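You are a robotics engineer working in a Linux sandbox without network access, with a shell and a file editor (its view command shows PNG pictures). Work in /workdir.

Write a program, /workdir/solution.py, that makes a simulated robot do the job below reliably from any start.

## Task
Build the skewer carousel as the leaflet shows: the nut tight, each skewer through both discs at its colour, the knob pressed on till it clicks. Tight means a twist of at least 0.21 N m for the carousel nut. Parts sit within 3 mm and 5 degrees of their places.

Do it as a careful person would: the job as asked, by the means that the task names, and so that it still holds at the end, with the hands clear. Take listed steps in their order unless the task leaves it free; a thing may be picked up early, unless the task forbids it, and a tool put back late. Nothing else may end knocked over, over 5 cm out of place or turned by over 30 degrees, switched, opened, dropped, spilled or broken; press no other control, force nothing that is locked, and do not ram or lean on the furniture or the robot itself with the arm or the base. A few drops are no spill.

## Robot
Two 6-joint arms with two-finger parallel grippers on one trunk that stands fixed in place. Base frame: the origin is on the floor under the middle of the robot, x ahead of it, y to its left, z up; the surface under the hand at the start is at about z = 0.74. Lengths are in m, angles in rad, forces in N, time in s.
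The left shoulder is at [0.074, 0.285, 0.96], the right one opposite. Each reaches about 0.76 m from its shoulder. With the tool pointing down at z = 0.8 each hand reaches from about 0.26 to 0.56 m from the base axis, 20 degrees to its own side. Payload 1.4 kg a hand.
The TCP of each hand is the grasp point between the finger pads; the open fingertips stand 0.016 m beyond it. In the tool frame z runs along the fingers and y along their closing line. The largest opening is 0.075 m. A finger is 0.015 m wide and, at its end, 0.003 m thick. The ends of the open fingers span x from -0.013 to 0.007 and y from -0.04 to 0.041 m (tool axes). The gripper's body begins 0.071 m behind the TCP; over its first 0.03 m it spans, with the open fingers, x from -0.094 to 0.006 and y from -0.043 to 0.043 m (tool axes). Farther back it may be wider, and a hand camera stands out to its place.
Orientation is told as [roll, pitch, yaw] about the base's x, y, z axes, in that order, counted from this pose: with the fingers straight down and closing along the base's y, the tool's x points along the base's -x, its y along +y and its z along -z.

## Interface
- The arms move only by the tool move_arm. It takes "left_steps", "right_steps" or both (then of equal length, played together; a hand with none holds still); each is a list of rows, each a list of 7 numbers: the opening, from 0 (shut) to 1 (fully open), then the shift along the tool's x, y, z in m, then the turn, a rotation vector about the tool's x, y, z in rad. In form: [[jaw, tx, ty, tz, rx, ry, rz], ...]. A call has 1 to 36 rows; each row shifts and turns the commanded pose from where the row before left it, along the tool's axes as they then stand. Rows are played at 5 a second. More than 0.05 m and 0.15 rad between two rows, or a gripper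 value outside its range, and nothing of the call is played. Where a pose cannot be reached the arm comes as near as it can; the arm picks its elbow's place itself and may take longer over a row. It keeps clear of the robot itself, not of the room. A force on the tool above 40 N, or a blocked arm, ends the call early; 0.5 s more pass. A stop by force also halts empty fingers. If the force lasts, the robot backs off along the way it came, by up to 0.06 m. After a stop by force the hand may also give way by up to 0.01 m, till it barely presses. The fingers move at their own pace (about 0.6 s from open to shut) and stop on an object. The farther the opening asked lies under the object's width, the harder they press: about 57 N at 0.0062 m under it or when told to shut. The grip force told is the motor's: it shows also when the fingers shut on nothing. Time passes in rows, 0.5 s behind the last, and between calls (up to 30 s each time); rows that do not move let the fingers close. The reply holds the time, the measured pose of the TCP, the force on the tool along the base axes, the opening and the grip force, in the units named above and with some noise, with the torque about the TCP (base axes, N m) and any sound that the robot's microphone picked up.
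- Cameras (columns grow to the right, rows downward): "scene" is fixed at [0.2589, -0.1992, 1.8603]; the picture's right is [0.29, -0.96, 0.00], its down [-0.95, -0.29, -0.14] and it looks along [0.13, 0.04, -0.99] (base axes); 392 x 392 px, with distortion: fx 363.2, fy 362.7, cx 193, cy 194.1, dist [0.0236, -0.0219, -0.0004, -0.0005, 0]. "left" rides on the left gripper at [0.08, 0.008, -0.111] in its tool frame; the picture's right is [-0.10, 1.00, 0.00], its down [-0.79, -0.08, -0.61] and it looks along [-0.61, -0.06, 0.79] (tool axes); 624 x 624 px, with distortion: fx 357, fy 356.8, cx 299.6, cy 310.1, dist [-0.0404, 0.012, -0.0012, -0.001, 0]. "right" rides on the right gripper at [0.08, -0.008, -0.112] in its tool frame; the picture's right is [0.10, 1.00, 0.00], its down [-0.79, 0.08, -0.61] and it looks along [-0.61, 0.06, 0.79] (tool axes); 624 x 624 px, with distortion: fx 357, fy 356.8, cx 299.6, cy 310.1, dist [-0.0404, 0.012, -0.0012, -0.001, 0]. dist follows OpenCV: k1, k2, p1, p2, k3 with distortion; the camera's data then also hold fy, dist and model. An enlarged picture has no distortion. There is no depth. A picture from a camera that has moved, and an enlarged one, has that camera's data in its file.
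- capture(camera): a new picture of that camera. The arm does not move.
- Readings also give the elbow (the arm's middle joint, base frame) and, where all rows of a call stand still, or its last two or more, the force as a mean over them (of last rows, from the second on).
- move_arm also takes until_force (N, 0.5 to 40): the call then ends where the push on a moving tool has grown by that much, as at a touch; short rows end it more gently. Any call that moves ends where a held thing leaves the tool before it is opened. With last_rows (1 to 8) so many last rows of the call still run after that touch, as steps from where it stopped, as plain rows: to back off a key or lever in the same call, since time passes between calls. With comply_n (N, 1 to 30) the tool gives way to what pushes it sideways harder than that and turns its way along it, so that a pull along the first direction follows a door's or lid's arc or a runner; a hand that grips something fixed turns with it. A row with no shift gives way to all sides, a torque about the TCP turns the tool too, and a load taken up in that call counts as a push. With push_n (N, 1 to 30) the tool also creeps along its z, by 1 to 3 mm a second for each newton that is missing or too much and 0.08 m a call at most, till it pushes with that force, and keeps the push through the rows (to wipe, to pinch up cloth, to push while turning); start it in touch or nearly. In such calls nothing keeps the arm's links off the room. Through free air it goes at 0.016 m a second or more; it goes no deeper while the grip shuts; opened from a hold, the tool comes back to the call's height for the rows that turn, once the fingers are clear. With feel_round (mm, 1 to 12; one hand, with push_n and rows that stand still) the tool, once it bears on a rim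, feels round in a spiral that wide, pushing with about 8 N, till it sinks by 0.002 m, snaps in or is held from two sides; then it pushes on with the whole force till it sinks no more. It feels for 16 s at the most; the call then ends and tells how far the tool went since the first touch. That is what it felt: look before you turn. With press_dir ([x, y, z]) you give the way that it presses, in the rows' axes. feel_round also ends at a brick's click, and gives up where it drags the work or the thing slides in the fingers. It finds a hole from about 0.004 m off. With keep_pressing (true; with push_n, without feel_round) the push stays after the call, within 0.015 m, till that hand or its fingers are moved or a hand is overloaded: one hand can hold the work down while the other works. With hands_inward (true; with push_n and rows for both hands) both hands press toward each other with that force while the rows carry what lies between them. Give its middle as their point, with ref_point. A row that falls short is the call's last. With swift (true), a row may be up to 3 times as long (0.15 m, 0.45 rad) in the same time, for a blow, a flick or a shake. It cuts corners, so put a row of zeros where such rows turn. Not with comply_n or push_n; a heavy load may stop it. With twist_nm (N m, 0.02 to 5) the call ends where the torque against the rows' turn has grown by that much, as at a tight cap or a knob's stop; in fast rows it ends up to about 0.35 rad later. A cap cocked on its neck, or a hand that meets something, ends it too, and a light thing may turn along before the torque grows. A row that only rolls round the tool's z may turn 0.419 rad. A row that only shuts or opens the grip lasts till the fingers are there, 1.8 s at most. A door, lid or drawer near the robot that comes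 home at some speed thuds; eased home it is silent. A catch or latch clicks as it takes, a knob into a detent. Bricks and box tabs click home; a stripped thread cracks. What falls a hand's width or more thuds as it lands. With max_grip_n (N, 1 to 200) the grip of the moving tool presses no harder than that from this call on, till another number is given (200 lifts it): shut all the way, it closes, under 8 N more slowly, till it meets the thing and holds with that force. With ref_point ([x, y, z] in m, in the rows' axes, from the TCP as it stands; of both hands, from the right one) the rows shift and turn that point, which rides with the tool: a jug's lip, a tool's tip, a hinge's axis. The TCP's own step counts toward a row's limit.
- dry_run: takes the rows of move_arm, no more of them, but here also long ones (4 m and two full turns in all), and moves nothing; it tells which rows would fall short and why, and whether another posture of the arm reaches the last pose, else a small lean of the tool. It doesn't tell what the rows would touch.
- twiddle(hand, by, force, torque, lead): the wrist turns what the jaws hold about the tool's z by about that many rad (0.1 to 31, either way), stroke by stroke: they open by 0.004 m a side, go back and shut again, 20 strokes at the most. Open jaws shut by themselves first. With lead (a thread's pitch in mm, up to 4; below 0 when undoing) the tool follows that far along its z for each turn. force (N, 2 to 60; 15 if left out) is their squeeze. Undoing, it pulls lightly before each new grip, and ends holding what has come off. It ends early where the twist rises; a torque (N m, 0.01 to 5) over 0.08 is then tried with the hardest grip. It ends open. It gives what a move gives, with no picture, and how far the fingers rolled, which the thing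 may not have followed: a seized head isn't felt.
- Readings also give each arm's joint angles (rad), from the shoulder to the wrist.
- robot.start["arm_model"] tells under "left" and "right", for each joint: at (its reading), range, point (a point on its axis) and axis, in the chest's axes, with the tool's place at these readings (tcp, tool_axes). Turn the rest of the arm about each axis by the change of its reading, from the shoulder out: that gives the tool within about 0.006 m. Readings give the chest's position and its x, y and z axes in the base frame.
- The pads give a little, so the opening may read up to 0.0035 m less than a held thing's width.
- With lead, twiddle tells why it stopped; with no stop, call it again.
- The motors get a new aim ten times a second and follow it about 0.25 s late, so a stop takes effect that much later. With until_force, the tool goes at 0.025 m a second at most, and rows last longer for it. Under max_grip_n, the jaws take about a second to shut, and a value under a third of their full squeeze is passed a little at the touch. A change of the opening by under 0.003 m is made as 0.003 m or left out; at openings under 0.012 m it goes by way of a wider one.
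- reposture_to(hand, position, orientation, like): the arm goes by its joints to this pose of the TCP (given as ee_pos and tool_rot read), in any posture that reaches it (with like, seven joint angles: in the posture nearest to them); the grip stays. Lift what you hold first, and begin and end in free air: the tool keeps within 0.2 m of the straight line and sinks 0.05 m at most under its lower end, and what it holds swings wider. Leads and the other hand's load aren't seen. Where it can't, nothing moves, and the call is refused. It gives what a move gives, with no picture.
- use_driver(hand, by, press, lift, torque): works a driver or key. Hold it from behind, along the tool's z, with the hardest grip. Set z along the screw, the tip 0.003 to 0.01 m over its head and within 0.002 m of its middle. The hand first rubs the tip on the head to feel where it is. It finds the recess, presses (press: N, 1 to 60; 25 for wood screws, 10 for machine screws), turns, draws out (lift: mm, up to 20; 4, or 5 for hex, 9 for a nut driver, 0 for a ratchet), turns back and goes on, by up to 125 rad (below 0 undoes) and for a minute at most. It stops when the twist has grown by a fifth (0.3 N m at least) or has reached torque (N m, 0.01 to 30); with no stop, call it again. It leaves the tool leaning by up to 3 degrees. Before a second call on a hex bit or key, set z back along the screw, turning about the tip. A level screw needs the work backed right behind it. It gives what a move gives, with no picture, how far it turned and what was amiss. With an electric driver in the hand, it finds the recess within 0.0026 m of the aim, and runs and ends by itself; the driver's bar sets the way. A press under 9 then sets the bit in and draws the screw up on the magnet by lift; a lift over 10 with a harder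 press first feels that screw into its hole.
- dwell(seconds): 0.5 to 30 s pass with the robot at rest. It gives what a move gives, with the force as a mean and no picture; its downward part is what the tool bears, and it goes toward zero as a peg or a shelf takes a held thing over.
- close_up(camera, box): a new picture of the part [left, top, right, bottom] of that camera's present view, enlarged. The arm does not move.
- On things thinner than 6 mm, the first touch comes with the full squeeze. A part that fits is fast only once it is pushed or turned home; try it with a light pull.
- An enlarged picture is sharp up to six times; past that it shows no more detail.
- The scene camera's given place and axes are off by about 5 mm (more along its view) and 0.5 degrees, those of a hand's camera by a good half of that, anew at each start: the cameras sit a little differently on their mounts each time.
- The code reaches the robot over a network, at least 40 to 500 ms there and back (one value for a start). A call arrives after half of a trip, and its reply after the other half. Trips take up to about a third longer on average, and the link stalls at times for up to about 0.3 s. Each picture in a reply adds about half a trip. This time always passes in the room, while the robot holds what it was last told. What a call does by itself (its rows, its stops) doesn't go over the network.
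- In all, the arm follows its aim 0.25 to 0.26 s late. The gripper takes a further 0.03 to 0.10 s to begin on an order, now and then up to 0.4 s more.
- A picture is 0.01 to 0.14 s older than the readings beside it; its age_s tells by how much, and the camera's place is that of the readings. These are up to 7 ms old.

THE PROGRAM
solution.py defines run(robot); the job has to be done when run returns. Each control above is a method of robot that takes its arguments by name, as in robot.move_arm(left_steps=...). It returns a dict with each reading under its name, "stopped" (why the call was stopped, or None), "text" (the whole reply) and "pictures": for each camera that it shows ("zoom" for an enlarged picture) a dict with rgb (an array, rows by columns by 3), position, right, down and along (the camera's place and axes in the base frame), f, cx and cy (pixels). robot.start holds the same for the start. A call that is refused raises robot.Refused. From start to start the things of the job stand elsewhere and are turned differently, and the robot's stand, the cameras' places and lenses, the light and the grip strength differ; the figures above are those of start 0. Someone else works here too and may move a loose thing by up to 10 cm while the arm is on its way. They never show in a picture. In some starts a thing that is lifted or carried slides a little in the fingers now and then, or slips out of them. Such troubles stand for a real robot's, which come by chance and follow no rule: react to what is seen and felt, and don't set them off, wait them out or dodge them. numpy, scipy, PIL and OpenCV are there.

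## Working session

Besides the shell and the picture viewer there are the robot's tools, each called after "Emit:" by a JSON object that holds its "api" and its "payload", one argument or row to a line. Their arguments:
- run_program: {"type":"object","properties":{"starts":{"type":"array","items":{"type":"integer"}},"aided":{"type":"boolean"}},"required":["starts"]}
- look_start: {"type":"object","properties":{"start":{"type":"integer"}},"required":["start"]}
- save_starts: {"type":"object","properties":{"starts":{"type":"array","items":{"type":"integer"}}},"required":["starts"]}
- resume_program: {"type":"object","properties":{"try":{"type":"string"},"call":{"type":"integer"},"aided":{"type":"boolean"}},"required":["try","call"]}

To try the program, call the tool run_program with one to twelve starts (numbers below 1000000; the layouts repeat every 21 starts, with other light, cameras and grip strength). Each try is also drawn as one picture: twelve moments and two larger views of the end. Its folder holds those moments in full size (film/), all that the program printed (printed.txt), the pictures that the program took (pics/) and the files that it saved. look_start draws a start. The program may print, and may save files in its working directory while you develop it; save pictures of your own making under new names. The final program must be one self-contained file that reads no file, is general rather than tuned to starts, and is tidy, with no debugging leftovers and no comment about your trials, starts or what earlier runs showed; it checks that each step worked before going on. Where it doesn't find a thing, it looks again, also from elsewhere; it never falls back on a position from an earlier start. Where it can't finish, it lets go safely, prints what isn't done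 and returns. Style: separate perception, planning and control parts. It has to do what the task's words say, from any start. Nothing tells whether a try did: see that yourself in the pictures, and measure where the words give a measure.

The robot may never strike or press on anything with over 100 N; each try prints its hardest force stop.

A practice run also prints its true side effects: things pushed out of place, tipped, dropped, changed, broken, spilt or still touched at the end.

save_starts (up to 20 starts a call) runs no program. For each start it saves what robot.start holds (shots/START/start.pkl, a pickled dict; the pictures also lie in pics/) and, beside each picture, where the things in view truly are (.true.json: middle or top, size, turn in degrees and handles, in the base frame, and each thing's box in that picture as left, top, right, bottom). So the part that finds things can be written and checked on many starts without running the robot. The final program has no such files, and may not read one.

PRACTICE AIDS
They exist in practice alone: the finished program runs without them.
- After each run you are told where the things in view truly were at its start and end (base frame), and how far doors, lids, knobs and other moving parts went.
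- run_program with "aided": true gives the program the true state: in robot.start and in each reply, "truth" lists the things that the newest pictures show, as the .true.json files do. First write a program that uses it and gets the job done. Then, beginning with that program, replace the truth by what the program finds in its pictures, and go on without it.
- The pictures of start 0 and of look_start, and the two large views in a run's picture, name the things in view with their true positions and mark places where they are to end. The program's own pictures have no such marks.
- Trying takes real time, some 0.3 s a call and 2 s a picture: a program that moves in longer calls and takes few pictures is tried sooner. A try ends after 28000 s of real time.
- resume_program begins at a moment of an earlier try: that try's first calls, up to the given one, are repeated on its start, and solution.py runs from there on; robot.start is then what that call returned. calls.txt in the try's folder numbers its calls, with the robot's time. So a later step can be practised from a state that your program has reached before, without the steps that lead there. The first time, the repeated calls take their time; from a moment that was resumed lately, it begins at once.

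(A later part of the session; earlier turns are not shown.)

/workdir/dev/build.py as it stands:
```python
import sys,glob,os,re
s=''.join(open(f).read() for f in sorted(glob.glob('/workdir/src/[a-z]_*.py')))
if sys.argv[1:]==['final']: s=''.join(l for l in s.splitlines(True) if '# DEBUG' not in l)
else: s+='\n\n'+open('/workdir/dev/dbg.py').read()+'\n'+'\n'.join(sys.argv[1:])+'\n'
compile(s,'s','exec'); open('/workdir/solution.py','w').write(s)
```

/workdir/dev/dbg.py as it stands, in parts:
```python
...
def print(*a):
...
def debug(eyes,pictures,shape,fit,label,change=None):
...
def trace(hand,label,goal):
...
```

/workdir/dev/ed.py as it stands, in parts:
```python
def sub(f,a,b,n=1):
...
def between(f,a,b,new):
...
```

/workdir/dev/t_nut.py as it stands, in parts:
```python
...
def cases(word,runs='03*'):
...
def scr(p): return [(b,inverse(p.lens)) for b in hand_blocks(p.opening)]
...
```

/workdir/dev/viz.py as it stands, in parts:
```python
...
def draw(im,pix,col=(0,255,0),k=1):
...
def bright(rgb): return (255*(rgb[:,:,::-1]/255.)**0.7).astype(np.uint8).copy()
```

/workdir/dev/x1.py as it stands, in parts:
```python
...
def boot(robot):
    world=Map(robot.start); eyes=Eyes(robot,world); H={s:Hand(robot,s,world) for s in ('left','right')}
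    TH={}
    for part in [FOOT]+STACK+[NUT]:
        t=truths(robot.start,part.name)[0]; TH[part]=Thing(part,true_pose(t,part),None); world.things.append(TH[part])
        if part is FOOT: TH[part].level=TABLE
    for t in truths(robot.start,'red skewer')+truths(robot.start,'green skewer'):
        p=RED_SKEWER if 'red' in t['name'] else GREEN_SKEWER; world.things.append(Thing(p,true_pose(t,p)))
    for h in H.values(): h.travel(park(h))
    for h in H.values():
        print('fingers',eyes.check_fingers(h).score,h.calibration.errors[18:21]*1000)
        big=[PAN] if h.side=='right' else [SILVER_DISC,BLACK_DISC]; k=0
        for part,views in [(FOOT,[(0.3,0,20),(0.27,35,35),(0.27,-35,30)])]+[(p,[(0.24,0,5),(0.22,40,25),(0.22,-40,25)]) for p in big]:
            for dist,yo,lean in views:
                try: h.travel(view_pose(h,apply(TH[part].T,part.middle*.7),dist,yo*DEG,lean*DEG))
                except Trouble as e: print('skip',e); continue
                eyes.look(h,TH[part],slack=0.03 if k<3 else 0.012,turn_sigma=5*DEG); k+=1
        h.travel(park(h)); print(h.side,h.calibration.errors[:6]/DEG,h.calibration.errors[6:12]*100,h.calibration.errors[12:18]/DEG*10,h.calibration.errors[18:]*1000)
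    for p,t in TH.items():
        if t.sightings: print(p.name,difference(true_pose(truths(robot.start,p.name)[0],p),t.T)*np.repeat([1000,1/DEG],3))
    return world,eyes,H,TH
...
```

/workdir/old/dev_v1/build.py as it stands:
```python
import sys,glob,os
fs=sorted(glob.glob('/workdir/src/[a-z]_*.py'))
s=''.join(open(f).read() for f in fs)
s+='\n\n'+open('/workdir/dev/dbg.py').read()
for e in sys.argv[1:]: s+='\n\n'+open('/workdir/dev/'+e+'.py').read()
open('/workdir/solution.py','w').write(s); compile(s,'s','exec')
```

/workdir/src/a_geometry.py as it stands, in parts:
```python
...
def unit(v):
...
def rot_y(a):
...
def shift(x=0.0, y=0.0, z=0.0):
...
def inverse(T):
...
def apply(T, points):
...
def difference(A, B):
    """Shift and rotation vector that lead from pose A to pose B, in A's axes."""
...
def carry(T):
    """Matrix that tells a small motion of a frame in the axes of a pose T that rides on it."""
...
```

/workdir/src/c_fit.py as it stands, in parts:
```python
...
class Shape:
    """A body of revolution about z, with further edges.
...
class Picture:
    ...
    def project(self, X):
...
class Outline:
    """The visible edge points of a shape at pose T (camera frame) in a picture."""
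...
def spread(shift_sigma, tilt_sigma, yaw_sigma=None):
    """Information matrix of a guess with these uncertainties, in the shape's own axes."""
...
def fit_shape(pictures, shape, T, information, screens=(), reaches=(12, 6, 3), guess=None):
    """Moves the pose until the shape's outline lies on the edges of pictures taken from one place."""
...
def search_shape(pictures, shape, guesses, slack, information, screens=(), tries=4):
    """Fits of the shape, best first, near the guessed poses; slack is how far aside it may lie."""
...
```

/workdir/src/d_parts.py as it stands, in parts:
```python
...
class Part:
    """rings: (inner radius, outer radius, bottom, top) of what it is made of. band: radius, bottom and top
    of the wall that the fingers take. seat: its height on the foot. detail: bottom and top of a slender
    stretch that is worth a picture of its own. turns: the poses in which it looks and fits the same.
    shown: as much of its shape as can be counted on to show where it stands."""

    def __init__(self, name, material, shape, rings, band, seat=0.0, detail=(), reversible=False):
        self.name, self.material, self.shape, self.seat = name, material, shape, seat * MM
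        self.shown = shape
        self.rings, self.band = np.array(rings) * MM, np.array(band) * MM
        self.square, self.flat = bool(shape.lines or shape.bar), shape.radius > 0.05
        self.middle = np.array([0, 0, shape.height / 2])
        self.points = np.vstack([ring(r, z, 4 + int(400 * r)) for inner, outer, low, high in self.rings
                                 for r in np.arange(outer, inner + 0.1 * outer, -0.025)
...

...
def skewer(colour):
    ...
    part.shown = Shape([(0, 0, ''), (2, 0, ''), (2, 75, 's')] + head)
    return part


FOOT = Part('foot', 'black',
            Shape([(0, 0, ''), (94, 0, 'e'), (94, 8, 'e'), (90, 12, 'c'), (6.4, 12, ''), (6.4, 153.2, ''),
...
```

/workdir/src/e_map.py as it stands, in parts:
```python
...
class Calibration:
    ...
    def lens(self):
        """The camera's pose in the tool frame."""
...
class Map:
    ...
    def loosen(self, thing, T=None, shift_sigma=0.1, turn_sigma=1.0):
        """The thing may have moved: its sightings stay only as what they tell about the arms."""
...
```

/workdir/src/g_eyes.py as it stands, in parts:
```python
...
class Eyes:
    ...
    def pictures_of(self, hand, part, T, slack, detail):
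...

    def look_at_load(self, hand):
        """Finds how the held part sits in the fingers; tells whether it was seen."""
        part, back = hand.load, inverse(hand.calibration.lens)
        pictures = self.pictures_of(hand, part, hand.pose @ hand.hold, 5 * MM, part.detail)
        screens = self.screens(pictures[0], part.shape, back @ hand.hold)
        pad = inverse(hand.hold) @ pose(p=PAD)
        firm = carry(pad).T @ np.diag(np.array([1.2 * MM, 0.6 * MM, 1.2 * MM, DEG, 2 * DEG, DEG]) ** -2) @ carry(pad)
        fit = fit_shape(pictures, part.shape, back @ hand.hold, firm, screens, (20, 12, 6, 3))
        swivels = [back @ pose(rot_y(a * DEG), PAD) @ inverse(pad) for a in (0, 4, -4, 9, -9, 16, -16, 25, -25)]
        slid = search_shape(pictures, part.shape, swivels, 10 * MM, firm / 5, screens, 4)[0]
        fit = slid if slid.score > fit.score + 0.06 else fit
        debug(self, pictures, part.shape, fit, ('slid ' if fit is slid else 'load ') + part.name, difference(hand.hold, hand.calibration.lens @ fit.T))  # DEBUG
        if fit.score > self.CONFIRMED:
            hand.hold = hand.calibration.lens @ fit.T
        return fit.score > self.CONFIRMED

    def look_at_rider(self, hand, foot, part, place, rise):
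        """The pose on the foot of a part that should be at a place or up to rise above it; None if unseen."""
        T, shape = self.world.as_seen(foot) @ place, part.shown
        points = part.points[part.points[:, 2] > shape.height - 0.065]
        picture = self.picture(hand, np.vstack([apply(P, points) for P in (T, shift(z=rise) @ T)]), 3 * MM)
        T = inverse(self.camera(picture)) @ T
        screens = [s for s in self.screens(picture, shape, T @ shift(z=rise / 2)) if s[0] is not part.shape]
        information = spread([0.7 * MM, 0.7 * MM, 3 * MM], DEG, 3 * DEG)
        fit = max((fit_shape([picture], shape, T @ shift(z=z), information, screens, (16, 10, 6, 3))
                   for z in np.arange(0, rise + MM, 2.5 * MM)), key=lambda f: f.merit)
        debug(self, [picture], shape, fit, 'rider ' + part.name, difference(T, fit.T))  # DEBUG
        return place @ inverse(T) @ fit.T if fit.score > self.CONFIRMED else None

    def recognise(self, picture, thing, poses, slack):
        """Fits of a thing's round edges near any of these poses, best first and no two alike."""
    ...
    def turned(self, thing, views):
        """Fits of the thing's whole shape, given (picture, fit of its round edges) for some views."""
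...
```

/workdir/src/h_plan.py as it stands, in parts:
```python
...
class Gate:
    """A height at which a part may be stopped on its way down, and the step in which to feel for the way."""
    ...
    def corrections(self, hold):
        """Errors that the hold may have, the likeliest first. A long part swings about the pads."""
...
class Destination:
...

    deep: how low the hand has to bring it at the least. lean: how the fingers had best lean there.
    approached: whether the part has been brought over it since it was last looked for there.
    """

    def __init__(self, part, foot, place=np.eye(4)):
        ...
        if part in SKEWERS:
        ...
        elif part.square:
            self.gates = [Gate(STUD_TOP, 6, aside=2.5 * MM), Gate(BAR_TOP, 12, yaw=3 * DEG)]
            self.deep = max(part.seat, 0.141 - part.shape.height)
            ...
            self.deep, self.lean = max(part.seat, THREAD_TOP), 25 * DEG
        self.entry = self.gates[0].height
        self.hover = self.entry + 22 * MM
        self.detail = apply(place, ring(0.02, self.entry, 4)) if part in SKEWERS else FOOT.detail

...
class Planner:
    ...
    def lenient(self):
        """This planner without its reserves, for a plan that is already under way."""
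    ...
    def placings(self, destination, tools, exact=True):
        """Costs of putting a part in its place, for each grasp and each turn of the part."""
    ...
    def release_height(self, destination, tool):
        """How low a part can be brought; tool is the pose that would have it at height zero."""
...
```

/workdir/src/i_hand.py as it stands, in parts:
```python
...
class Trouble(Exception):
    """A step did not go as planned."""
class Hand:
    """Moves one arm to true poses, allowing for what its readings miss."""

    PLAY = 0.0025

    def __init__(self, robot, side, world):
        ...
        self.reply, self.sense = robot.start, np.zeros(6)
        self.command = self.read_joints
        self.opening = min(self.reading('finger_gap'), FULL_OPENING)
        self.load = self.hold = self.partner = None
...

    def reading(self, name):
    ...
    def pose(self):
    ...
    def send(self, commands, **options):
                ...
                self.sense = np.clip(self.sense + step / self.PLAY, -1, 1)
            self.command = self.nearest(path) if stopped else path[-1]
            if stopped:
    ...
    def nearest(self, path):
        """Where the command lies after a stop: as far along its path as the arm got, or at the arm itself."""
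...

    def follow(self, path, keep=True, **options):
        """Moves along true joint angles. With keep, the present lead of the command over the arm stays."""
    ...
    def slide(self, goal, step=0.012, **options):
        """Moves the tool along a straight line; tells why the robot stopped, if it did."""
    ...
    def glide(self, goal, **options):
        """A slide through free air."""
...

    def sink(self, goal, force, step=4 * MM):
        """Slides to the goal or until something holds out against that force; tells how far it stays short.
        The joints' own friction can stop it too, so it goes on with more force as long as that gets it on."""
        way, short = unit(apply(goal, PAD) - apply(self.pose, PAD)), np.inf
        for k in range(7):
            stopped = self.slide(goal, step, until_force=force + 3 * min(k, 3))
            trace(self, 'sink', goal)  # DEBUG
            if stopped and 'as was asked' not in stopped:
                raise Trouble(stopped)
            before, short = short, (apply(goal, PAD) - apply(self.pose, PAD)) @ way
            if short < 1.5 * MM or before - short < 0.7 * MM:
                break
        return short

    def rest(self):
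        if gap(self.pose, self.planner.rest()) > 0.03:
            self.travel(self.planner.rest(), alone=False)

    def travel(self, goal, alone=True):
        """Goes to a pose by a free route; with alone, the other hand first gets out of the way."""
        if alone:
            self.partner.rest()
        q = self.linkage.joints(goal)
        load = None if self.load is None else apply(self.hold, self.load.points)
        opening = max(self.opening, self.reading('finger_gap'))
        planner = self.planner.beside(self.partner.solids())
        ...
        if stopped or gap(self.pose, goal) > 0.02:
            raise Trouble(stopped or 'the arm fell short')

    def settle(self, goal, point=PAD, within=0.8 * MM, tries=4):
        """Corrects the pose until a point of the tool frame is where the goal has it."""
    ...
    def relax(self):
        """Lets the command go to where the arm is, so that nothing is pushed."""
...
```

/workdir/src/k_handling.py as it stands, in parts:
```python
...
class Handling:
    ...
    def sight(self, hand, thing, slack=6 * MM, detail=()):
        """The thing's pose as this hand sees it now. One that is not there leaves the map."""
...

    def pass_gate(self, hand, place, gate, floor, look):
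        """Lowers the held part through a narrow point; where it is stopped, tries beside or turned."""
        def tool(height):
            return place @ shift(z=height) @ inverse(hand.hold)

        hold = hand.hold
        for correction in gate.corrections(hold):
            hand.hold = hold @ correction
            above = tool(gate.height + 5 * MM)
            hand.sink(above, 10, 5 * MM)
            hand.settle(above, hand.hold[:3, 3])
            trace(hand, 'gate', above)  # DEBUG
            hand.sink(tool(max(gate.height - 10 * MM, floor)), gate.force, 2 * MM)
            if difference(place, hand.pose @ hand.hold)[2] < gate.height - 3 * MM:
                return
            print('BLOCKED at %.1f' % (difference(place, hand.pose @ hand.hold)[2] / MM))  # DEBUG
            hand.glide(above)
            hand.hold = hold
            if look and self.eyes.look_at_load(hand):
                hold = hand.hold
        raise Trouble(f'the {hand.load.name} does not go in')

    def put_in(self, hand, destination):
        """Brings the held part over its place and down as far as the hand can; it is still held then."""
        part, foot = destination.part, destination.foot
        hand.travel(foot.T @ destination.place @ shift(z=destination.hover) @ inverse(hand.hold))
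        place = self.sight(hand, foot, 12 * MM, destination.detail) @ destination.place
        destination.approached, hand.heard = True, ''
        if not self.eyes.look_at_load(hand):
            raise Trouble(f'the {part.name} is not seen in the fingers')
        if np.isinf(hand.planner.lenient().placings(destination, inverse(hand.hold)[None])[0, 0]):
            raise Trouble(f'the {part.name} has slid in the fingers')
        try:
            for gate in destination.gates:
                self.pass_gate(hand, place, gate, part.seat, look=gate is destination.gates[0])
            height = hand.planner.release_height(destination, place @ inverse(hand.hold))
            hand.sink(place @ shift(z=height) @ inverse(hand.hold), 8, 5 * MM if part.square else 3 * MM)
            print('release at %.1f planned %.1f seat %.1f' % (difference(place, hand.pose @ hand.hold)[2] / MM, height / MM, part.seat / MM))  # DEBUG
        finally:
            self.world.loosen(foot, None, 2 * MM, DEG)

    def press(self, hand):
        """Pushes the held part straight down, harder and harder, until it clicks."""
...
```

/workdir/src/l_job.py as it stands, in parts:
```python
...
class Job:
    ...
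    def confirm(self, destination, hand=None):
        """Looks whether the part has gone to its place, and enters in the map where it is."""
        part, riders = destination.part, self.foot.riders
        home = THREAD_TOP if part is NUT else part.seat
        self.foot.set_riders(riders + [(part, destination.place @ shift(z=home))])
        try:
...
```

View /workdir/pics/m.png

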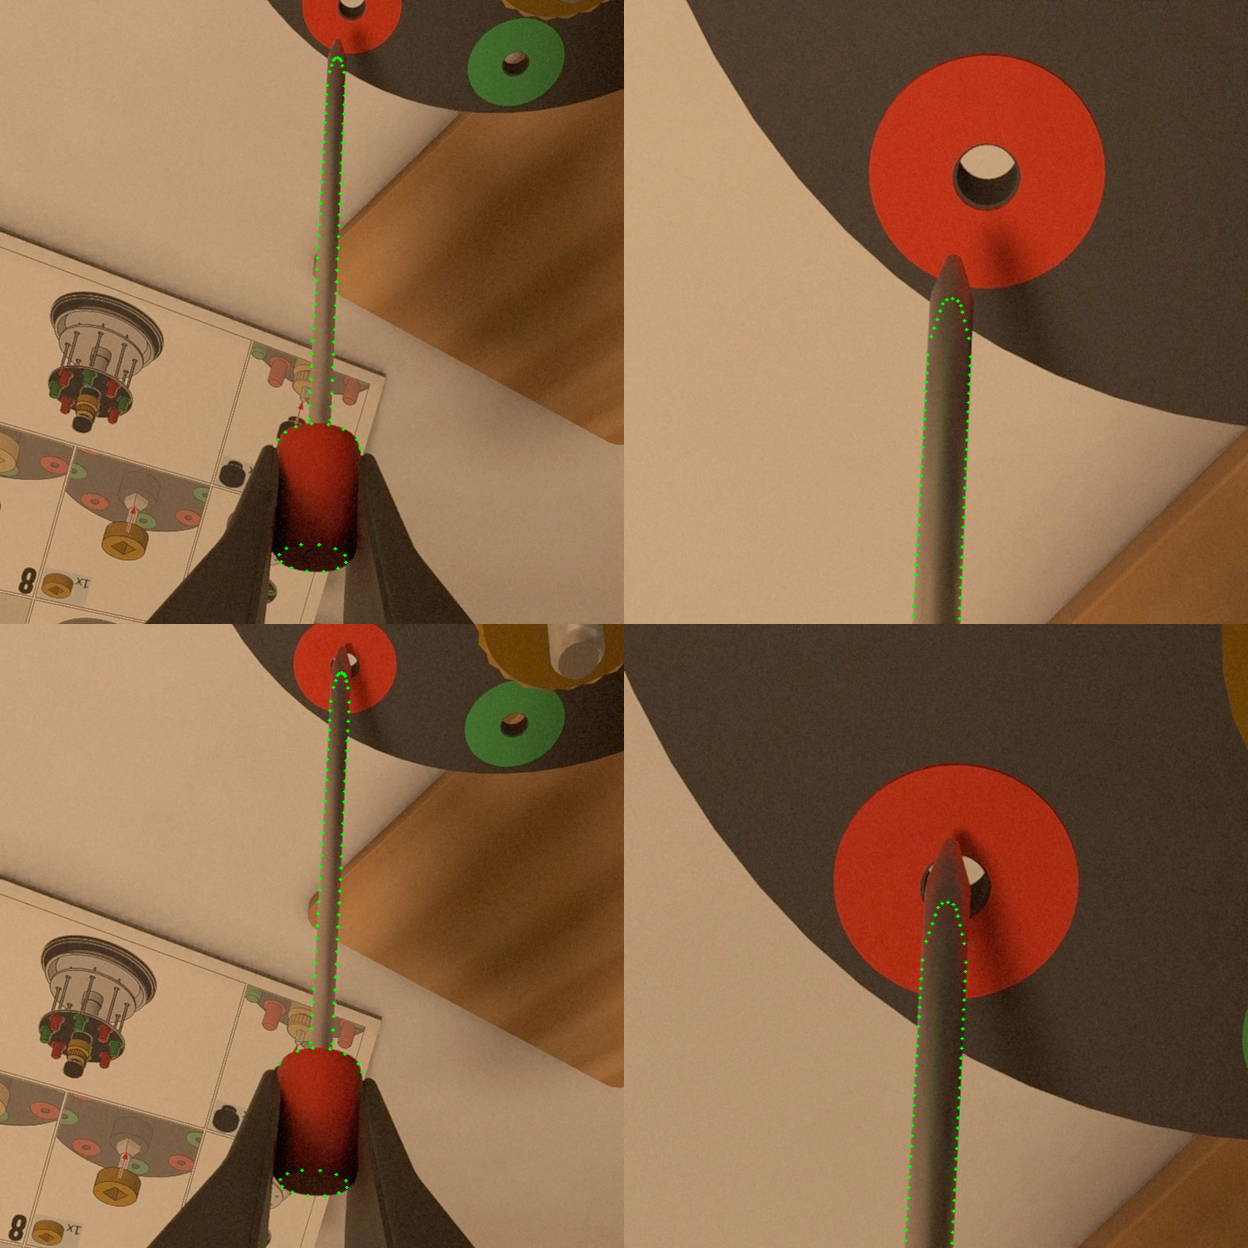

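```bash
cd /workdir; cat > dev/t_sk.py <<'EOF'
from t_nut import *
TIP=Shape([(0,0,''),(0.9,0,'es'),(2,5.7,'s'),(2,8,''),(0,8,'')])
ims=[];t0=time.time()
C=[c for w in('red skewer','green skewer') for c in cases(w,'033*') if c[1].startswith(('load','slid')) and len(c[3])>1]
print(len(C))
for n,l,T,P in C:
    back=inverse(P[0].lens); hold=P[0].lens@T; pad=inverse(hold)@pose(p=PAD)
    A=np.arange(-7,7.1,.5); out=[]
    for a in A:
        G=back@pose(rot_y(a*DEG),PAD)@inverse(pad)
        out.append(fit_shape(P[1:],TIP,G,spread(0.6*MM,0.3*DEG),scr(P[0]),(8,4)))
    S=np.array([f.score for f in out]); k=S.argmax()
    print(n,'best %.1f %.2f at0 %.2f'%(A[k],S[k],S[14]),''.join(str(int(s*10)) for s in S))
    p=P[1]; im=bright(p.rgb); draw(im,Outline(p,TIP,out[k].T,scr(p),pitch=9).pixels)
    u,v=np.clip(p.project(out[k].T[:3,3]).astype(int),100,523); im=im[v-100:v+100,u-100:u+100].copy(); cv2.putText(im,'%s %.2f'%(n[-3:],S[k]),(2,15),0,.5,(0,255,255),1); ims.append(im)
print(time.time()-t0)
ims+= [ims[0]*0]*(-len(ims)%7)
cv2.imwrite('/workdir/pics/m.png',np.vstack([np.hstack(ims[i:i+7]) for i in range(0,len(ims),7)]))
EOF
cd dev; python3 t_sk.py
```

```text
25
033_start33/dbg/125 best -0.5 0.47 at0 0.46 00000000000014421100100000000
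033_start33/dbg/127 best 0.5 0.73 at0 0.70 00000000001116774200000000000
033_start33/dbg/132 best 0.0 0.42 at0 0.42 00000011111012431111100110000
033_start33/dbg/134 best 0.0 0.64 at0 0.64 00010111101125651101000000000
033_start33/dbg/139 best 0.0 0.51 at0 0.51 00000000010113532000000000000
033_start33/dbg/141 best 0.0 0.58 at0 0.58 00000001110115553000000000000
033_start33/dbg/146 best 0.0 0.65 at0 0.65 00010110001016652000000000000
033_start33/dbg/148 best 0.0 0.58 at0 0.58 00000111000015541100000000000
033_start43/dbg/138 best -2.5 0.20 at0 0.07 00000000021000000000001010000
033_start43/dbg/140 best 2.5 0.50 at0 0.20 00000001112111211145210000000
033_start43/dbg/141 best 3.5 0.42 at0 0.11 11001111111000111111143110000
033_start43/dbg/142 best 4.0 0.37 at0 0.13 00011101111110111121133200000
033_start43/dbg/143 best 3.5 0.43 at0 0.16 00101110110111121111342000000
033_start43/dbg/144 best 3.0 0.55 at0 0.20 00000011111111111010523011000
033_start43/dbg/145 best 2.5 0.44 at0 0.20 01010111111011121214320100000
033_start43/dbg/146 best 2.0 0.46 at0 0.15 00111111111001111343300000000
033_start33/dbg/153 best -4.0 0.06 at0 0.05 00000000000000000000000000000
033_start33/dbg/155 best 0.0 0.49 at0 0.49 00000000000024421100000000000
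033_start33/dbg/160 best 0.0 0.65 at0 0.65 00000000000116653100000000010
033_start33/dbg/162 best 0.0 0.71 at0 0.71 00000000011016763100000000000
033_start33/dbg/167 best 0.0 0.59 at0 0.59 00000000011105532000000000000
033_start33/dbg/169 best 0.5 0.68 at0 0.68 01111111111123661110000000000
033_start33/dbg/174 best 0.0 0.54 at0 0.54 00000000100015531000000000000
033_start33/dbg/176 best 0.0 0.51 at0 0.51 00000001000014542000000000000
033_start33/dbg/177 best 0.5 0.58 at0 0.56 00000000000024552100000000000
2.299898862838745
```

View /workdir/pics/m.png

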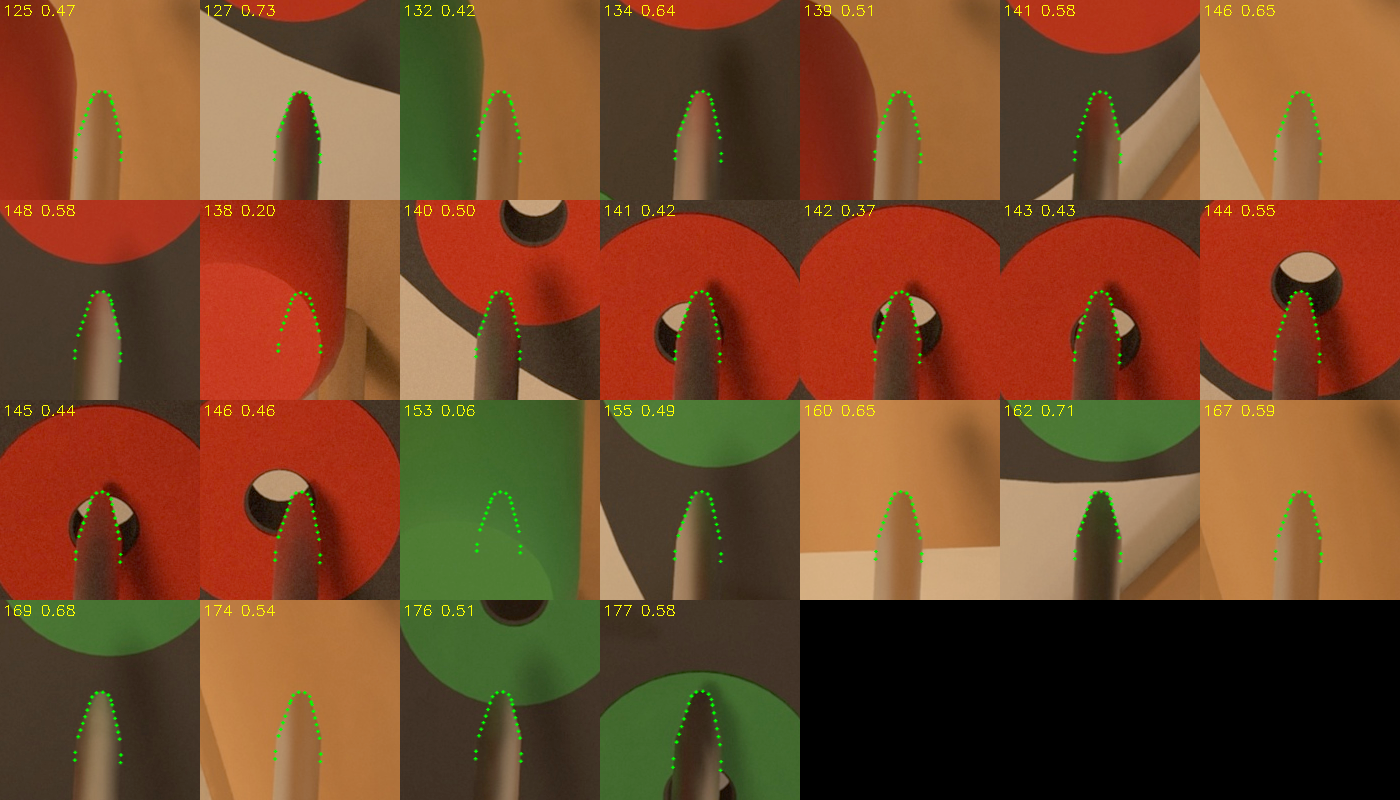

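```bash
cd /workdir/dev; sed -i "s/(0,8,'')\])/(0,8,'')],rough=0.17)/" t_sk.py; python3 t_sk.py; cat ed.py
```

```text
25
033_start33/dbg/125 best 0.0 0.53 at0 0.53 00000000000015531100000000000
033_start33/dbg/127 best 0.5 0.79 at0 0.76 00000000111126774200000000000
033_start33/dbg/132 best 0.5 0.52 at0 0.48 00000011111112451001100110000
033_start33/dbg/134 best 0.0 0.68 at0 0.68 00111111111126663210000000000
033_start33/dbg/139 best 0.0 0.54 at0 0.54 10100000011114532000000000000
033_start33/dbg/141 best 0.0 0.62 at0 0.62 00000011110016653000000000000
033_start33/dbg/146 best 0.0 0.71 at0 0.71 11010100011017763000000000000
033_start33/dbg/148 best 0.0 0.66 at0 0.66 00000000000026661100000000000
033_start43/dbg/138 best -2.5 0.21 at0 0.06 00000000021000000100001010000
033_start43/dbg/140 best 2.0 0.50 at0 0.12 00000000001111111154211000000
033_start43/dbg/141 best 3.5 0.41 at0 0.10 11111110111001012222143110000
033_start43/dbg/142 best 3.5 0.36 at0 0.13 00001111001111121221133201000
033_start43/dbg/143 best 3.5 0.45 at0 0.16 00101110111011122223442000000
033_start43/dbg/144 best 3.0 0.58 at0 0.16 00000111111111111010553000000
033_start43/dbg/145 best 2.5 0.45 at0 0.18 01011110111112121114421100001
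033_start43/dbg/146 best 2.0 0.51 at0 0.12 00111111111001111453300000000
033_start33/dbg/153 best 4.0 0.07 at0 0.05 00000000000000000000000000000
033_start33/dbg/155 best 0.0 0.53 at0 0.53 00000000000014541100000000000
033_start33/dbg/160 best 0.0 0.68 at0 0.68 00000000000126653100000000001
033_start33/dbg/162 best 0.0 0.74 at0 0.74 00000000000147774100000000000
033_start33/dbg/167 best 0.0 0.66 at0 0.66 00000000011116663000010000000
033_start33/dbg/169 best 0.5 0.73 at0 0.69 11111111111135672210000000000
033_start33/dbg/174 best -0.5 0.59 at0 0.58 00001101110005532000000000000
033_start33/dbg/176 best -0.5 0.52 at0 0.51 00000000000025542000000000000
033_start33/dbg/177 best 0.5 0.63 at0 0.61 00111111100035662100000000000
2.396944522857666
def sub(f,a,b,n=1):
    f='/workdir/src/'+f+'.py' if '/' not in f else f
    s=open(f).read(); assert s.count(a)>=1,(f,a); assert n!=1 or s.count(a)==1,(f,'many',a); open(f,'w').write(s.replace(a,b))
def between(f,a,b,new):
    f='/workdir/src/'+f+'.py'; s=open(f).read(); i=s.index(a); j=s.index(b,i) if b else len(s); open(f,'w').write(s[:i]+new+s[j:])
```

```bash
cd /workdir/dev; python3 - <<'EOF'
from ed import *
sub('i_hand',"""        self.command = self.read_joints
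        self.opening""","""        self.command, self.sure = self.read_joints, True
        self.opening""")
sub('i_hand','''    """Moves one arm to true poses, allowing for what its readings miss."""''','''    """Moves one arm to true poses, allowing for what its readings miss.

    command: the joint angles that the robot aims at. sure: whether these are known; a stop shifts them.
    """''')
between('i_hand',"            self.command = self.nearest(path)","    def follow(",'''            self.command = self.read_joints if stopped else path[-1]
            if stopped:
                self.sure = False
                return stopped
        return None

    def reassure(self):
        """Tells the robot anew what to aim at, so that a long move ends where it should."""
        T = self.linkage.tool(self.command)
        angles = Rotation.from_matrix(T[:3, :3] @ FINGERS_DOWN).as_euler('xyz')
        try:
            self.reply = self.robot.reposture_to(hand=self.side, position=T[:3, 3].tolist(), orientation=angles.tolist(),
                                                 like=self.reading('joint angles'))
            self.sure = not self.reply['stopped']
        except self.robot.Refused:
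            print('REPOSTURE REFUSED', sys.exc_info()[1])  # DEBUG
            self.sure = False

''')
between('i_hand',"    def sink(","    def rest(",'''    def sink(self, goal, force, step=4 * MM):
        """Slides to the goal or until something holds out against that force; tells how far it stays short.
        The joints' own friction can stop it too, so it goes on as long as that gets it on."""
        way = unit(apply(goal, PAD) - apply(self.pose, PAD))

        def short():
            return (apply(goal, PAD) - apply(self.pose, PAD)) @ way

        for k in range(7):
            before = short()
            stopped = self.slide(goal, step, until_force=force + 2 * min(k, 2))
            trace(self, 'sink', goal)  # DEBUG
            if stopped and 'as was asked' not in stopped:
                raise Trouble(stopped)
            if -way @ self.reading('ft_force') > force + 2:
                self.relax()
                break
            if short() < 1.5 * MM or (k and before - short() < 1.2 * MM):
                break
        return short()

''')
sub('i_hand',"""            self.partner.rest()
        q =""","""            self.partner.rest()
        if not self.sure:
            self.reassure()
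        q =""")
sub('i_hand',"""            raise Trouble(stopped or 'the arm fell short')""","""            self.command, self.sure = self.read_joints, False
            raise Trouble(stopped or 'the arm fell short')""")
# gates
between('k_handling',"    def pass_gate(","    def press(",'''    def pass_gate(self, hand, place, gate, floor, look):
        """Lowers the held part through a narrow point; where it is stopped, tries beside or turned."""
        def tool(height):
            return place @ shift(z=height) @ inverse(hand.hold)

        hold, depth = hand.hold, min(14 * MM, gate.height - floor)
        for correction in gate.corrections(hold):
            hand.hold = hold @ correction
            above = tool(gate.height + 5 * MM)
            hand.sink(above, 10, 5 * MM)
            hand.settle(above, hand.hold[:3, 3])
            trace(hand, 'gate', above)  # DEBUG
            if hand.sink(tool(gate.height - depth), gate.force, 2 * MM) < depth / 2:
                return
            print('BLOCKED at %.1f' % (difference(place, hand.pose @ hand.hold)[2] / MM))  # DEBUG
            hand.glide(above)
            hand.hold = hold
            if look and self.eyes.look_at_load(hand):
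                hold = hand.hold
        raise Trouble(f'the {hand.load.name} does not go in')

    def lower(self, hand, place, destination):
        """Takes a part that is past its gates as far down as the hand can."""
        part = hand.load
        height = hand.planner.release_height(destination, place @ inverse(hand.hold))
        for _ in range(3):
            short = hand.sink(place @ shift(z=height) @ inverse(hand.hold), 8, 5 * MM if part.square else 3 * MM)
            print('release at %.1f planned %.1f seat %.1f' % (difference(place, hand.pose @ hand.hold)[2] / MM, height / MM, part.seat / MM))  # DEBUG
            if height + short < max(height, destination.home) + 5 * MM:
                return
        raise Trouble(f'the {part.name} sticks on its way down')

    def put_in(self, hand, destination):
        """Brings the held part over its place and down; it is still held then."""
        part, foot = destination.part, destination.foot
        hand.travel(foot.T @ destination.place @ shift(z=destination.hover) @ inverse(hand.hold))
        place = self.sight(hand, foot, 12 * MM, destination.detail) @ destination.place
        destination.approached, hand.heard = True, ''
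        if not self.eyes.look_at_load(hand):
            raise Trouble(f'the {part.name} is not seen in the fingers')
        if np.isinf(hand.planner.lenient().placings(destination, inverse(hand.hold)[None])[0, 0]):
            raise Trouble(f'the {part.name} has slid in the fingers')
        try:
            for gate in destination.gates:
                self.pass_gate(hand, place, gate, part.seat, look=gate is destination.gates[0])
            self.lower(hand, place, destination)
        finally:
            self.world.loosen(foot, None, 2 * MM, DEG)

''')
sub('h_plan',"Gate(BAR_TOP, 12, yaw","Gate(BAR_TOP, 9, yaw")
sub('h_plan',"""        self.entry = self.gates[0].height
""","""        self.entry, self.home = self.gates[0].height, THREAD_TOP if part is NUT else part.seat
""")
sub('h_plan',"""    deep: how low""","""    home: how low it goes there. deep: how low""")
sub('l_job',"""        part, riders = destination.part, self.foot.riders
        home = THREAD_TOP if part is NUT else part.seat
""","""        part, home, riders = destination.part, destination.home, self.foot.riders
""")
sub('d_parts',"""        self.shown = shape
""","""        self.shown, self.point = shape, None
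""")
sub('d_parts','''    shown: as much of its shape as can be counted on to show where it stands."""''','''    shown: as much of its shape as can be counted on to show where it stands. point: its sharp end alone."""''')
sub('d_parts',"""    return part


FOOT""","""    part.point = Shape([(0, 0, ''), (0.9, 0, 'es'), (2, 5.7, 's'), (2, 8, ''), (0, 8, '')], rough=0.17)
    return part


FOOT""")
between('g_eyes',"    def look_at_load(","    def look_at_rider(",'''    def look_at_load(self, hand):
        """Finds how the held part sits in the fingers; tells whether it was seen."""
        part, lens = hand.load, hand.calibration.lens

        def swivels(T, degrees):
            return [inverse(lens) @ pose(rot_y(a * DEG), PAD) @ pose(p=-PAD) @ lens @ T for a in degrees]

        guess = inverse(lens) @ hand.hold
        pictures = self.pictures_of(hand, part, hand.pose @ hand.hold, 5 * MM, part.detail)
        screens = self.screens(pictures[0], part.shape, guess)
        at_pads = carry(inverse(hand.hold) @ pose(p=PAD))
        firm = at_pads.T @ np.diag(np.array([1.2 * MM, 0.6 * MM, 1.2 * MM, DEG, 2 * DEG, DEG]) ** -2) @ at_pads
        fit = fit_shape(pictures, part.shape, guess, firm, screens, (20, 12, 6, 3))
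        slid = search_shape(pictures, part.shape, swivels(guess, (0, 4, -4, 9, -9, 16, -16, 25, -25)), 10 * MM,
                            firm / 5, screens, 4)[0]
        fit = slid if slid.score > fit.score + 0.06 else fit
        tip = ''  # DEBUG
        if part.point is not None:
            starts = swivels(fit.T, np.arange(-7, 7.1, 0.5))
            scores = [fit_shape(pictures[1:], part.point, T, spread(0.6 * MM, 0.3 * DEG), screens, (8, 4)).score
                      for T in starts]
            if max(scores) > 0.3:
                fit = fit_shape(pictures, part.shape, starts[np.argmax(scores)], firm, screens, (6, 3))
            print('   tip %.2f at %.1f' % (max(scores), np.argmax(scores) / 2 - 7))  # DEBUG
        debug(self, pictures, part.shape, fit, ('slid ' if fit is slid else 'load ') + part.name, difference(hand.hold, lens @ fit.T))  # DEBUG
        if fit.score > self.CONFIRMED:
            hand.hold = lens @ fit.T
        return fit.score > self.CONFIRMED

''')
sub('g_eyes',"        tip = ''  # DEBUG\n","")
EOF
cd ..; python3 dev/build.py MAX_FAILS=8
```

```text
(no output)
```

Emit:
{"api": "run_program", "payload": {
  "starts": [32,43,67,30,36],
  "aided": true
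}}

```text
start 32: the program ran to its end; ended at 784 s after 405 calls; force stops 0; side effects: none; picture: runs/038_start32/film.png
truly, at the start (base frame, m): carousel foot middle [0.43, -0.02, 0.835], turned -89.0 degrees; drip pan middle [0.3, -0.247, 0.758], turned -88.0 degrees; short spacer middle [0.408, 0.376, 0.756], turned -76.0 degrees; silver skewer disc middle [0.475, 0.229, 0.758], turned -91.0 degrees; long spacer middle [0.485, 0.398, 0.778], turned -61.0 degrees; black skewer disc middle [0.308, 0.247, 0.758], turned 9.0 degrees; brass collar middle [0.266, 0.4, 0.755], turned 41.0 degrees; red skewer middle [0.29, -0.379, 0.809], turned -90.0 degrees; green skewer middle [0.362, -0.379, 0.809], turned -90.0 degrees; red skewer middle [0.326, -0.379, 0.809], turned -90.0 degrees; green skewer middle [0.47, -0.379, 0.809], turned -90.0 degrees; red skewer middle [0.398, -0.379, 0.809], turned -90.0 degrees; green skewer middle [0.506, -0.379, 0.809], turned -90.0 degrees; red skewer middle [0.434, -0.379, 0.809], turned -90.0 degrees; green skewer middle [0.542, -0.379, 0.809], turned -90.0 degrees; carousel nut middle [0.585, -0.186, 0.749], turned 112.0 degrees
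truly, at the end (base frame, m): carousel foot middle [0.406, -0.01, 0.835], turned -91.0 degrees; drip pan middle [0.406, -0.01, 0.762], turned -91.0 degrees; short spacer middle [0.406, -0.01, 0.78], turned -91.0 degrees; silver skewer disc middle [0.406, -0.01, 0.798], turned -91.0 degrees; long spacer middle [0.406, -0.01, 0.838], turned -91.0 degrees; black skewer disc middle [0.406, -0.01, 0.878], turned -1.0 degrees; brass collar middle [0.406, -0.01, 0.895], turned -91.0 degrees; red skewer middle [0.29, -0.379, 0.809], turned -90.0 degrees; green skewer middle [0.362, -0.379, 0.809], turned -90.0 degrees; red skewer middle [0.326, -0.379, 0.809], turned -90.0 degrees; green skewer middle [0.47, -0.379, 0.809], turned -90.0 degrees; red skewer middle [0.398, -0.379, 0.809], turned -90.0 degrees; green skewer middle [0.506, -0.379, 0.809], turned -90.0 degrees; red skewer middle [0.434, -0.379, 0.809], turned -90.0 degrees; green skewer middle [0.542, -0.379, 0.809], turned -90.0 degrees; carousel nut middle [0.585, -0.186, 0.749], turned 112.0 degrees
steps done 7 fails 7 calls 405 real 572 cpu 97 MB 522

start 43: the program ran to its end; ended at 1612 s after 868 calls; force stops 0; side effects: none; picture: runs/038_start43/film.png
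truly, at the start (base frame, m): carousel foot middle [0.459, -0.022, 0.835], turned -177.0 degrees; drip pan middle [0.352, -0.272, 0.758], turned -104.0 degrees; short spacer middle [0.444, 0.395, 0.756], turned 172.0 degrees; silver skewer disc middle [0.532, 0.218, 0.758], turned -89.0 degrees; long spacer middle [0.508, 0.336, 0.778], turned -56.0 degrees; black skewer disc middle [0.366, 0.214, 0.758], turned -89.0 degrees; brass collar middle [0.368, 0.404, 0.753], turned 22.0 degrees; red skewer middle [0.349, -0.397, 0.809], turned -88.0 degrees; green skewer middle [0.421, -0.395, 0.809], turned -88.0 degrees; red skewer middle [0.385, -0.396, 0.809], turned -88.0 degrees; green skewer middle [0.529, -0.392, 0.809], turned -88.0 degrees; red skewer middle [0.457, -0.394, 0.809], turned -88.0 degrees; green skewer middle [0.565, -0.391, 0.809], turned -88.0 degrees; red skewer middle [0.493, -0.393, 0.809], turned -88.0 degrees; green skewer middle [0.601, -0.39, 0.809], turned -88.0 degrees; carousel nut middle [0.595, -0.211, 0.755], turned -72.0 degrees
truly, at the end (base frame, m): carousel foot middle [0.392, -0.008, 0.835], turned -178.0 degrees; drip pan middle [0.392, -0.008, 0.762], turned -88.0 degrees; short spacer middle [0.392, -0.008, 0.78], turned 92.0 degrees; silver skewer disc middle [0.392, -0.008, 0.798], turned -88.0 degrees; long spacer middle [0.392, -0.008, 0.838], turned -88.0 degrees; black skewer disc middle [0.392, -0.008, 0.878], turned -88.0 degrees; brass collar middle [0.392, -0.008, 0.895], turned -89.0 degrees; red skewer middle [0.336, -0.01, 0.833], turned -26.0 degrees; green skewer middle [0.433, -0.047, 0.833], turned -42.0 degrees; red skewer middle [0.449, -0.007, 0.833], turned -40.0 degrees; green skewer middle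 [0.431, 0.032, 0.833], turned -40.0 degrees; red skewer middle [0.394, -0.065, 0.833], turned -41.0 degrees; green skewer middle [0.351, 0.029, 0.833], turned -25.0 degrees; red skewer middle [0.389, 0.048, 0.833], turned 10.0 degrees; green skewer middle [0.354, -0.05, 0.833], turned -40.0 degrees; carousel nut middle [0.392, -0.008, 0.909], turned -53.0 degrees
steps done 19 fails 0 calls 868 real 1183 cpu 100 MB 528

start 67: the program ran to its end; ended at 1445 s after 896 calls; force stops 0; side effects: none; picture: runs/038_start67/film.png
truly, at the start (base frame, m): carousel foot middle [0.476, -0.012, 0.835], turned -86.0 degrees; drip pan middle [0.394, -0.255, 0.758], turned -85.0 degrees; short spacer middle [0.477, 0.34, 0.756], turned -90.0 degrees; silver skewer disc middle [0.544, 0.207, 0.758], turned -94.0 degrees; long spacer middle [0.591, 0.428, 0.754], turned 177.0 degrees; black skewer disc middle [0.359, 0.222, 0.758], turned 58.0 degrees; brass collar middle [0.327, 0.371, 0.755], turned 137.0 degrees; red skewer middle [0.342, -0.407, 0.809], turned -86.0 degrees; green skewer middle [0.414, -0.401, 0.809], turned -85.0 degrees; red skewer middle [0.378, -0.404, 0.809], turned -85.0 degrees; green skewer middle [0.522, -0.393, 0.809], turned -85.0 degrees; red skewer middle [0.45, -0.398, 0.809], turned -85.0 degrees; green skewer middle [0.558, -0.39, 0.809], turned -85.0 degrees; red skewer middle [0.486, -0.395, 0.809], turned -85.0 degrees; green skewer middle [0.594, -0.387, 0.809], turned -85.0 degrees; carousel nut middle [0.598, -0.181, 0.755], turned 2.0 degrees
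truly, at the end (base frame, m): carousel foot middle [0.401, -0.008, 0.835], turned -87.0 degrees; drip pan middle [0.401, -0.008, 0.762], turned -87.0 degrees; short spacer middle [0.401, -0.008, 0.78], turned -178.0 degrees; silver skewer disc middle [0.401, -0.008, 0.798], turned -88.0 degrees; long spacer middle [0.401, -0.008, 0.838], turned -87.0 degrees; black skewer disc middle [0.401, -0.008, 0.878], turned 2.0 degrees; brass collar middle [0.401, -0.008, 0.895], turned 2.0 degrees; red skewer middle [0.345, -0.011, 0.833], turned -20.0 degrees; red skewer middle [0.457, -0.007, 0.833], turned -54.0 degrees; green skewer middle [0.363, -0.05, 0.833], turned -40.0 degrees; green skewer middle [0.36, 0.029, 0.833], turned -24.0 degrees; red skewer middle [0.399, 0.047, 0.833], turned -9.0 degrees; green skewer middle [0.44, 0.033, 0.833], turned -38.0 degrees; carousel nut middle [0.401, -0.008, 0.909], turned -5.0 degrees; lifting knob middle [0.401, -0.008, 0.933], turned 143.0 degrees
steps done 19 fails 2 calls 896 real 1125 cpu 109 MB 539

start 30: the program ran to its end; ended at 1552 s after 803 calls; force stops 0; side effects: none; picture: runs/038_start30/film.png
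truly, at the start (base frame, m): carousel foot middle [0.554, -0.007, 0.835], turned 82.0 degrees; drip pan middle [0.393, -0.243, 0.758], turned -87.0 degrees; short spacer middle [0.466, 0.403, 0.753], turned -163.0 degrees; silver skewer disc middle [0.534, 0.209, 0.758], turned -90.0 degrees; long spacer middle [0.559, 0.33, 0.778], turned 138.0 degrees; black skewer disc middle [0.368, 0.209, 0.758], turned -90.0 degrees; brass collar middle [0.309, 0.369, 0.755], turned -108.0 degrees; red skewer middle [0.338, -0.393, 0.809], turned -87.0 degrees; green skewer middle [0.409, -0.389, 0.809], turned -87.0 degrees; red skewer middle [0.374, -0.391, 0.809], turned -87.0 degrees; green skewer middle [0.517, -0.384, 0.809], turned -87.0 degrees; red skewer middle [0.445, -0.387, 0.809], turned -87.0 degrees; green skewer middle [0.553, -0.382, 0.809], turned -87.0 degrees; red skewer middle [0.481, -0.385, 0.809], turned -87.0 degrees; green skewer middle [0.589, -0.38, 0.809], turned -87.0 degrees; carousel nut middle [0.538, -0.192, 0.755], turned -87.0 degrees
truly, at the end (base frame, m): carousel foot middle [0.4, -0.003, 0.835], turned 83.0 degrees; drip pan middle [0.4, -0.003, 0.762], turned -96.0 degrees; short spacer middle [0.4, -0.003, 0.78], turned 84.0 degrees; silver skewer disc middle [0.4, -0.003, 0.798], turned -98.0 degrees; long spacer middle [0.4, -0.003, 0.838], turned 82.0 degrees; black skewer disc middle [0.4, -0.003, 0.878], turned -97.0 degrees; brass collar middle [0.4, -0.003, 0.895], turned 172.0 degrees; green skewer middle [0.444, 0.03, 0.833], turned -35.0 degrees; red skewer middle [0.455, -0.009, 0.833], turned -65.0 degrees; red skewer middle [0.406, 0.052, 0.833], turned -4.0 degrees; carousel nut middle [0.4, -0.003, 0.909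], turned -56.0 degrees; lifting knob middle [0.4, -0.003, 0.933], turned 76.0 degrees
steps done 19 fails 0 calls 803 real 1132 cpu 101 MB 524

start 36: the program ran to its end; ended at 1446 s after 909 calls; force stops 0; side effects: none; picture: runs/038_start36/film.png
truly, at the start (base frame, m): carousel foot middle [0.423, 0.035, 0.835], turned -178.0 degrees; drip pan middle [0.41, -0.198, 0.758], turned 166.0 degrees; short spacer middle [0.451, 0.41, 0.756], turned -6.0 degrees; silver skewer disc middle [0.569, 0.256, 0.758], turned -107.0 degrees; long spacer middle [0.531, 0.443, 0.778], turned 125.0 degrees; black skewer disc middle [0.382, 0.259, 0.758], turned -89.0 degrees; brass collar middle [0.302, 0.444, 0.753], turned 167.0 degrees; red skewer middle [0.34, -0.329, 0.809], turned -90.0 degrees; green skewer middle [0.412, -0.329, 0.809], turned -90.0 degrees; red skewer middle [0.376, -0.329, 0.809], turned -90.0 degrees; green skewer middle [0.52, -0.329, 0.809], turned -90.0 degrees; red skewer middle [0.448, -0.329, 0.809], turned -90.0 degrees; green skewer middle [0.556, -0.329, 0.809], turned -90.0 degrees; red skewer middle [0.484, -0.329, 0.809], turned -90.0 degrees; green skewer middle [0.592, -0.329, 0.809], turned -90.0 degrees; carousel nut middle [0.558, -0.114, 0.755], turned -131.0 degrees
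truly, at the end (base frame, m): carousel foot middle [0.399, 0.017, 0.835], turned 179.0 degrees; drip pan middle [0.399, 0.017, 0.762], turned 180.0 degrees; short spacer middle [0.399, 0.017, 0.78], turned -90.0 degrees; silver skewer disc middle [0.399, 0.017, 0.798], turned 179.0 degrees; long spacer middle [0.399, 0.017, 0.838], turned 89.0 degrees; black skewer disc middle [0.399, 0.017, 0.878], turned -91.0 degrees; brass collar middle [0.399, 0.017, 0.895], turned -2.0 degrees; red skewer middle [0.398, -0.039, 0.833], turned -55.0 degrees; green skewer middle [0.36, -0.022, 0.833], turned -42.0 degrees; red skewer middle [0.343, 0.018, 0.833], turned -43.0 degrees; green skewer middle [0.438, -0.024, 0.833], turned -54.0 degrees; red skewer middle [0.455, 0.016, 0.833], turned -43.0 degrees; green skewer middle [0.361, 0.056, 0.833], turned -38.0 degrees; red skewer middle [0.401, 0.072, 0.833], turned -43.0 degrees; green skewer middle [0.44, 0.056, 0.833], turned -43.0 degrees; carousel nut middle [0.399, 0.017, 0.909], turned -141.0 degrees
steps done 19 fails 2 calls 909 real 1128 cpu 101 MB 532
```

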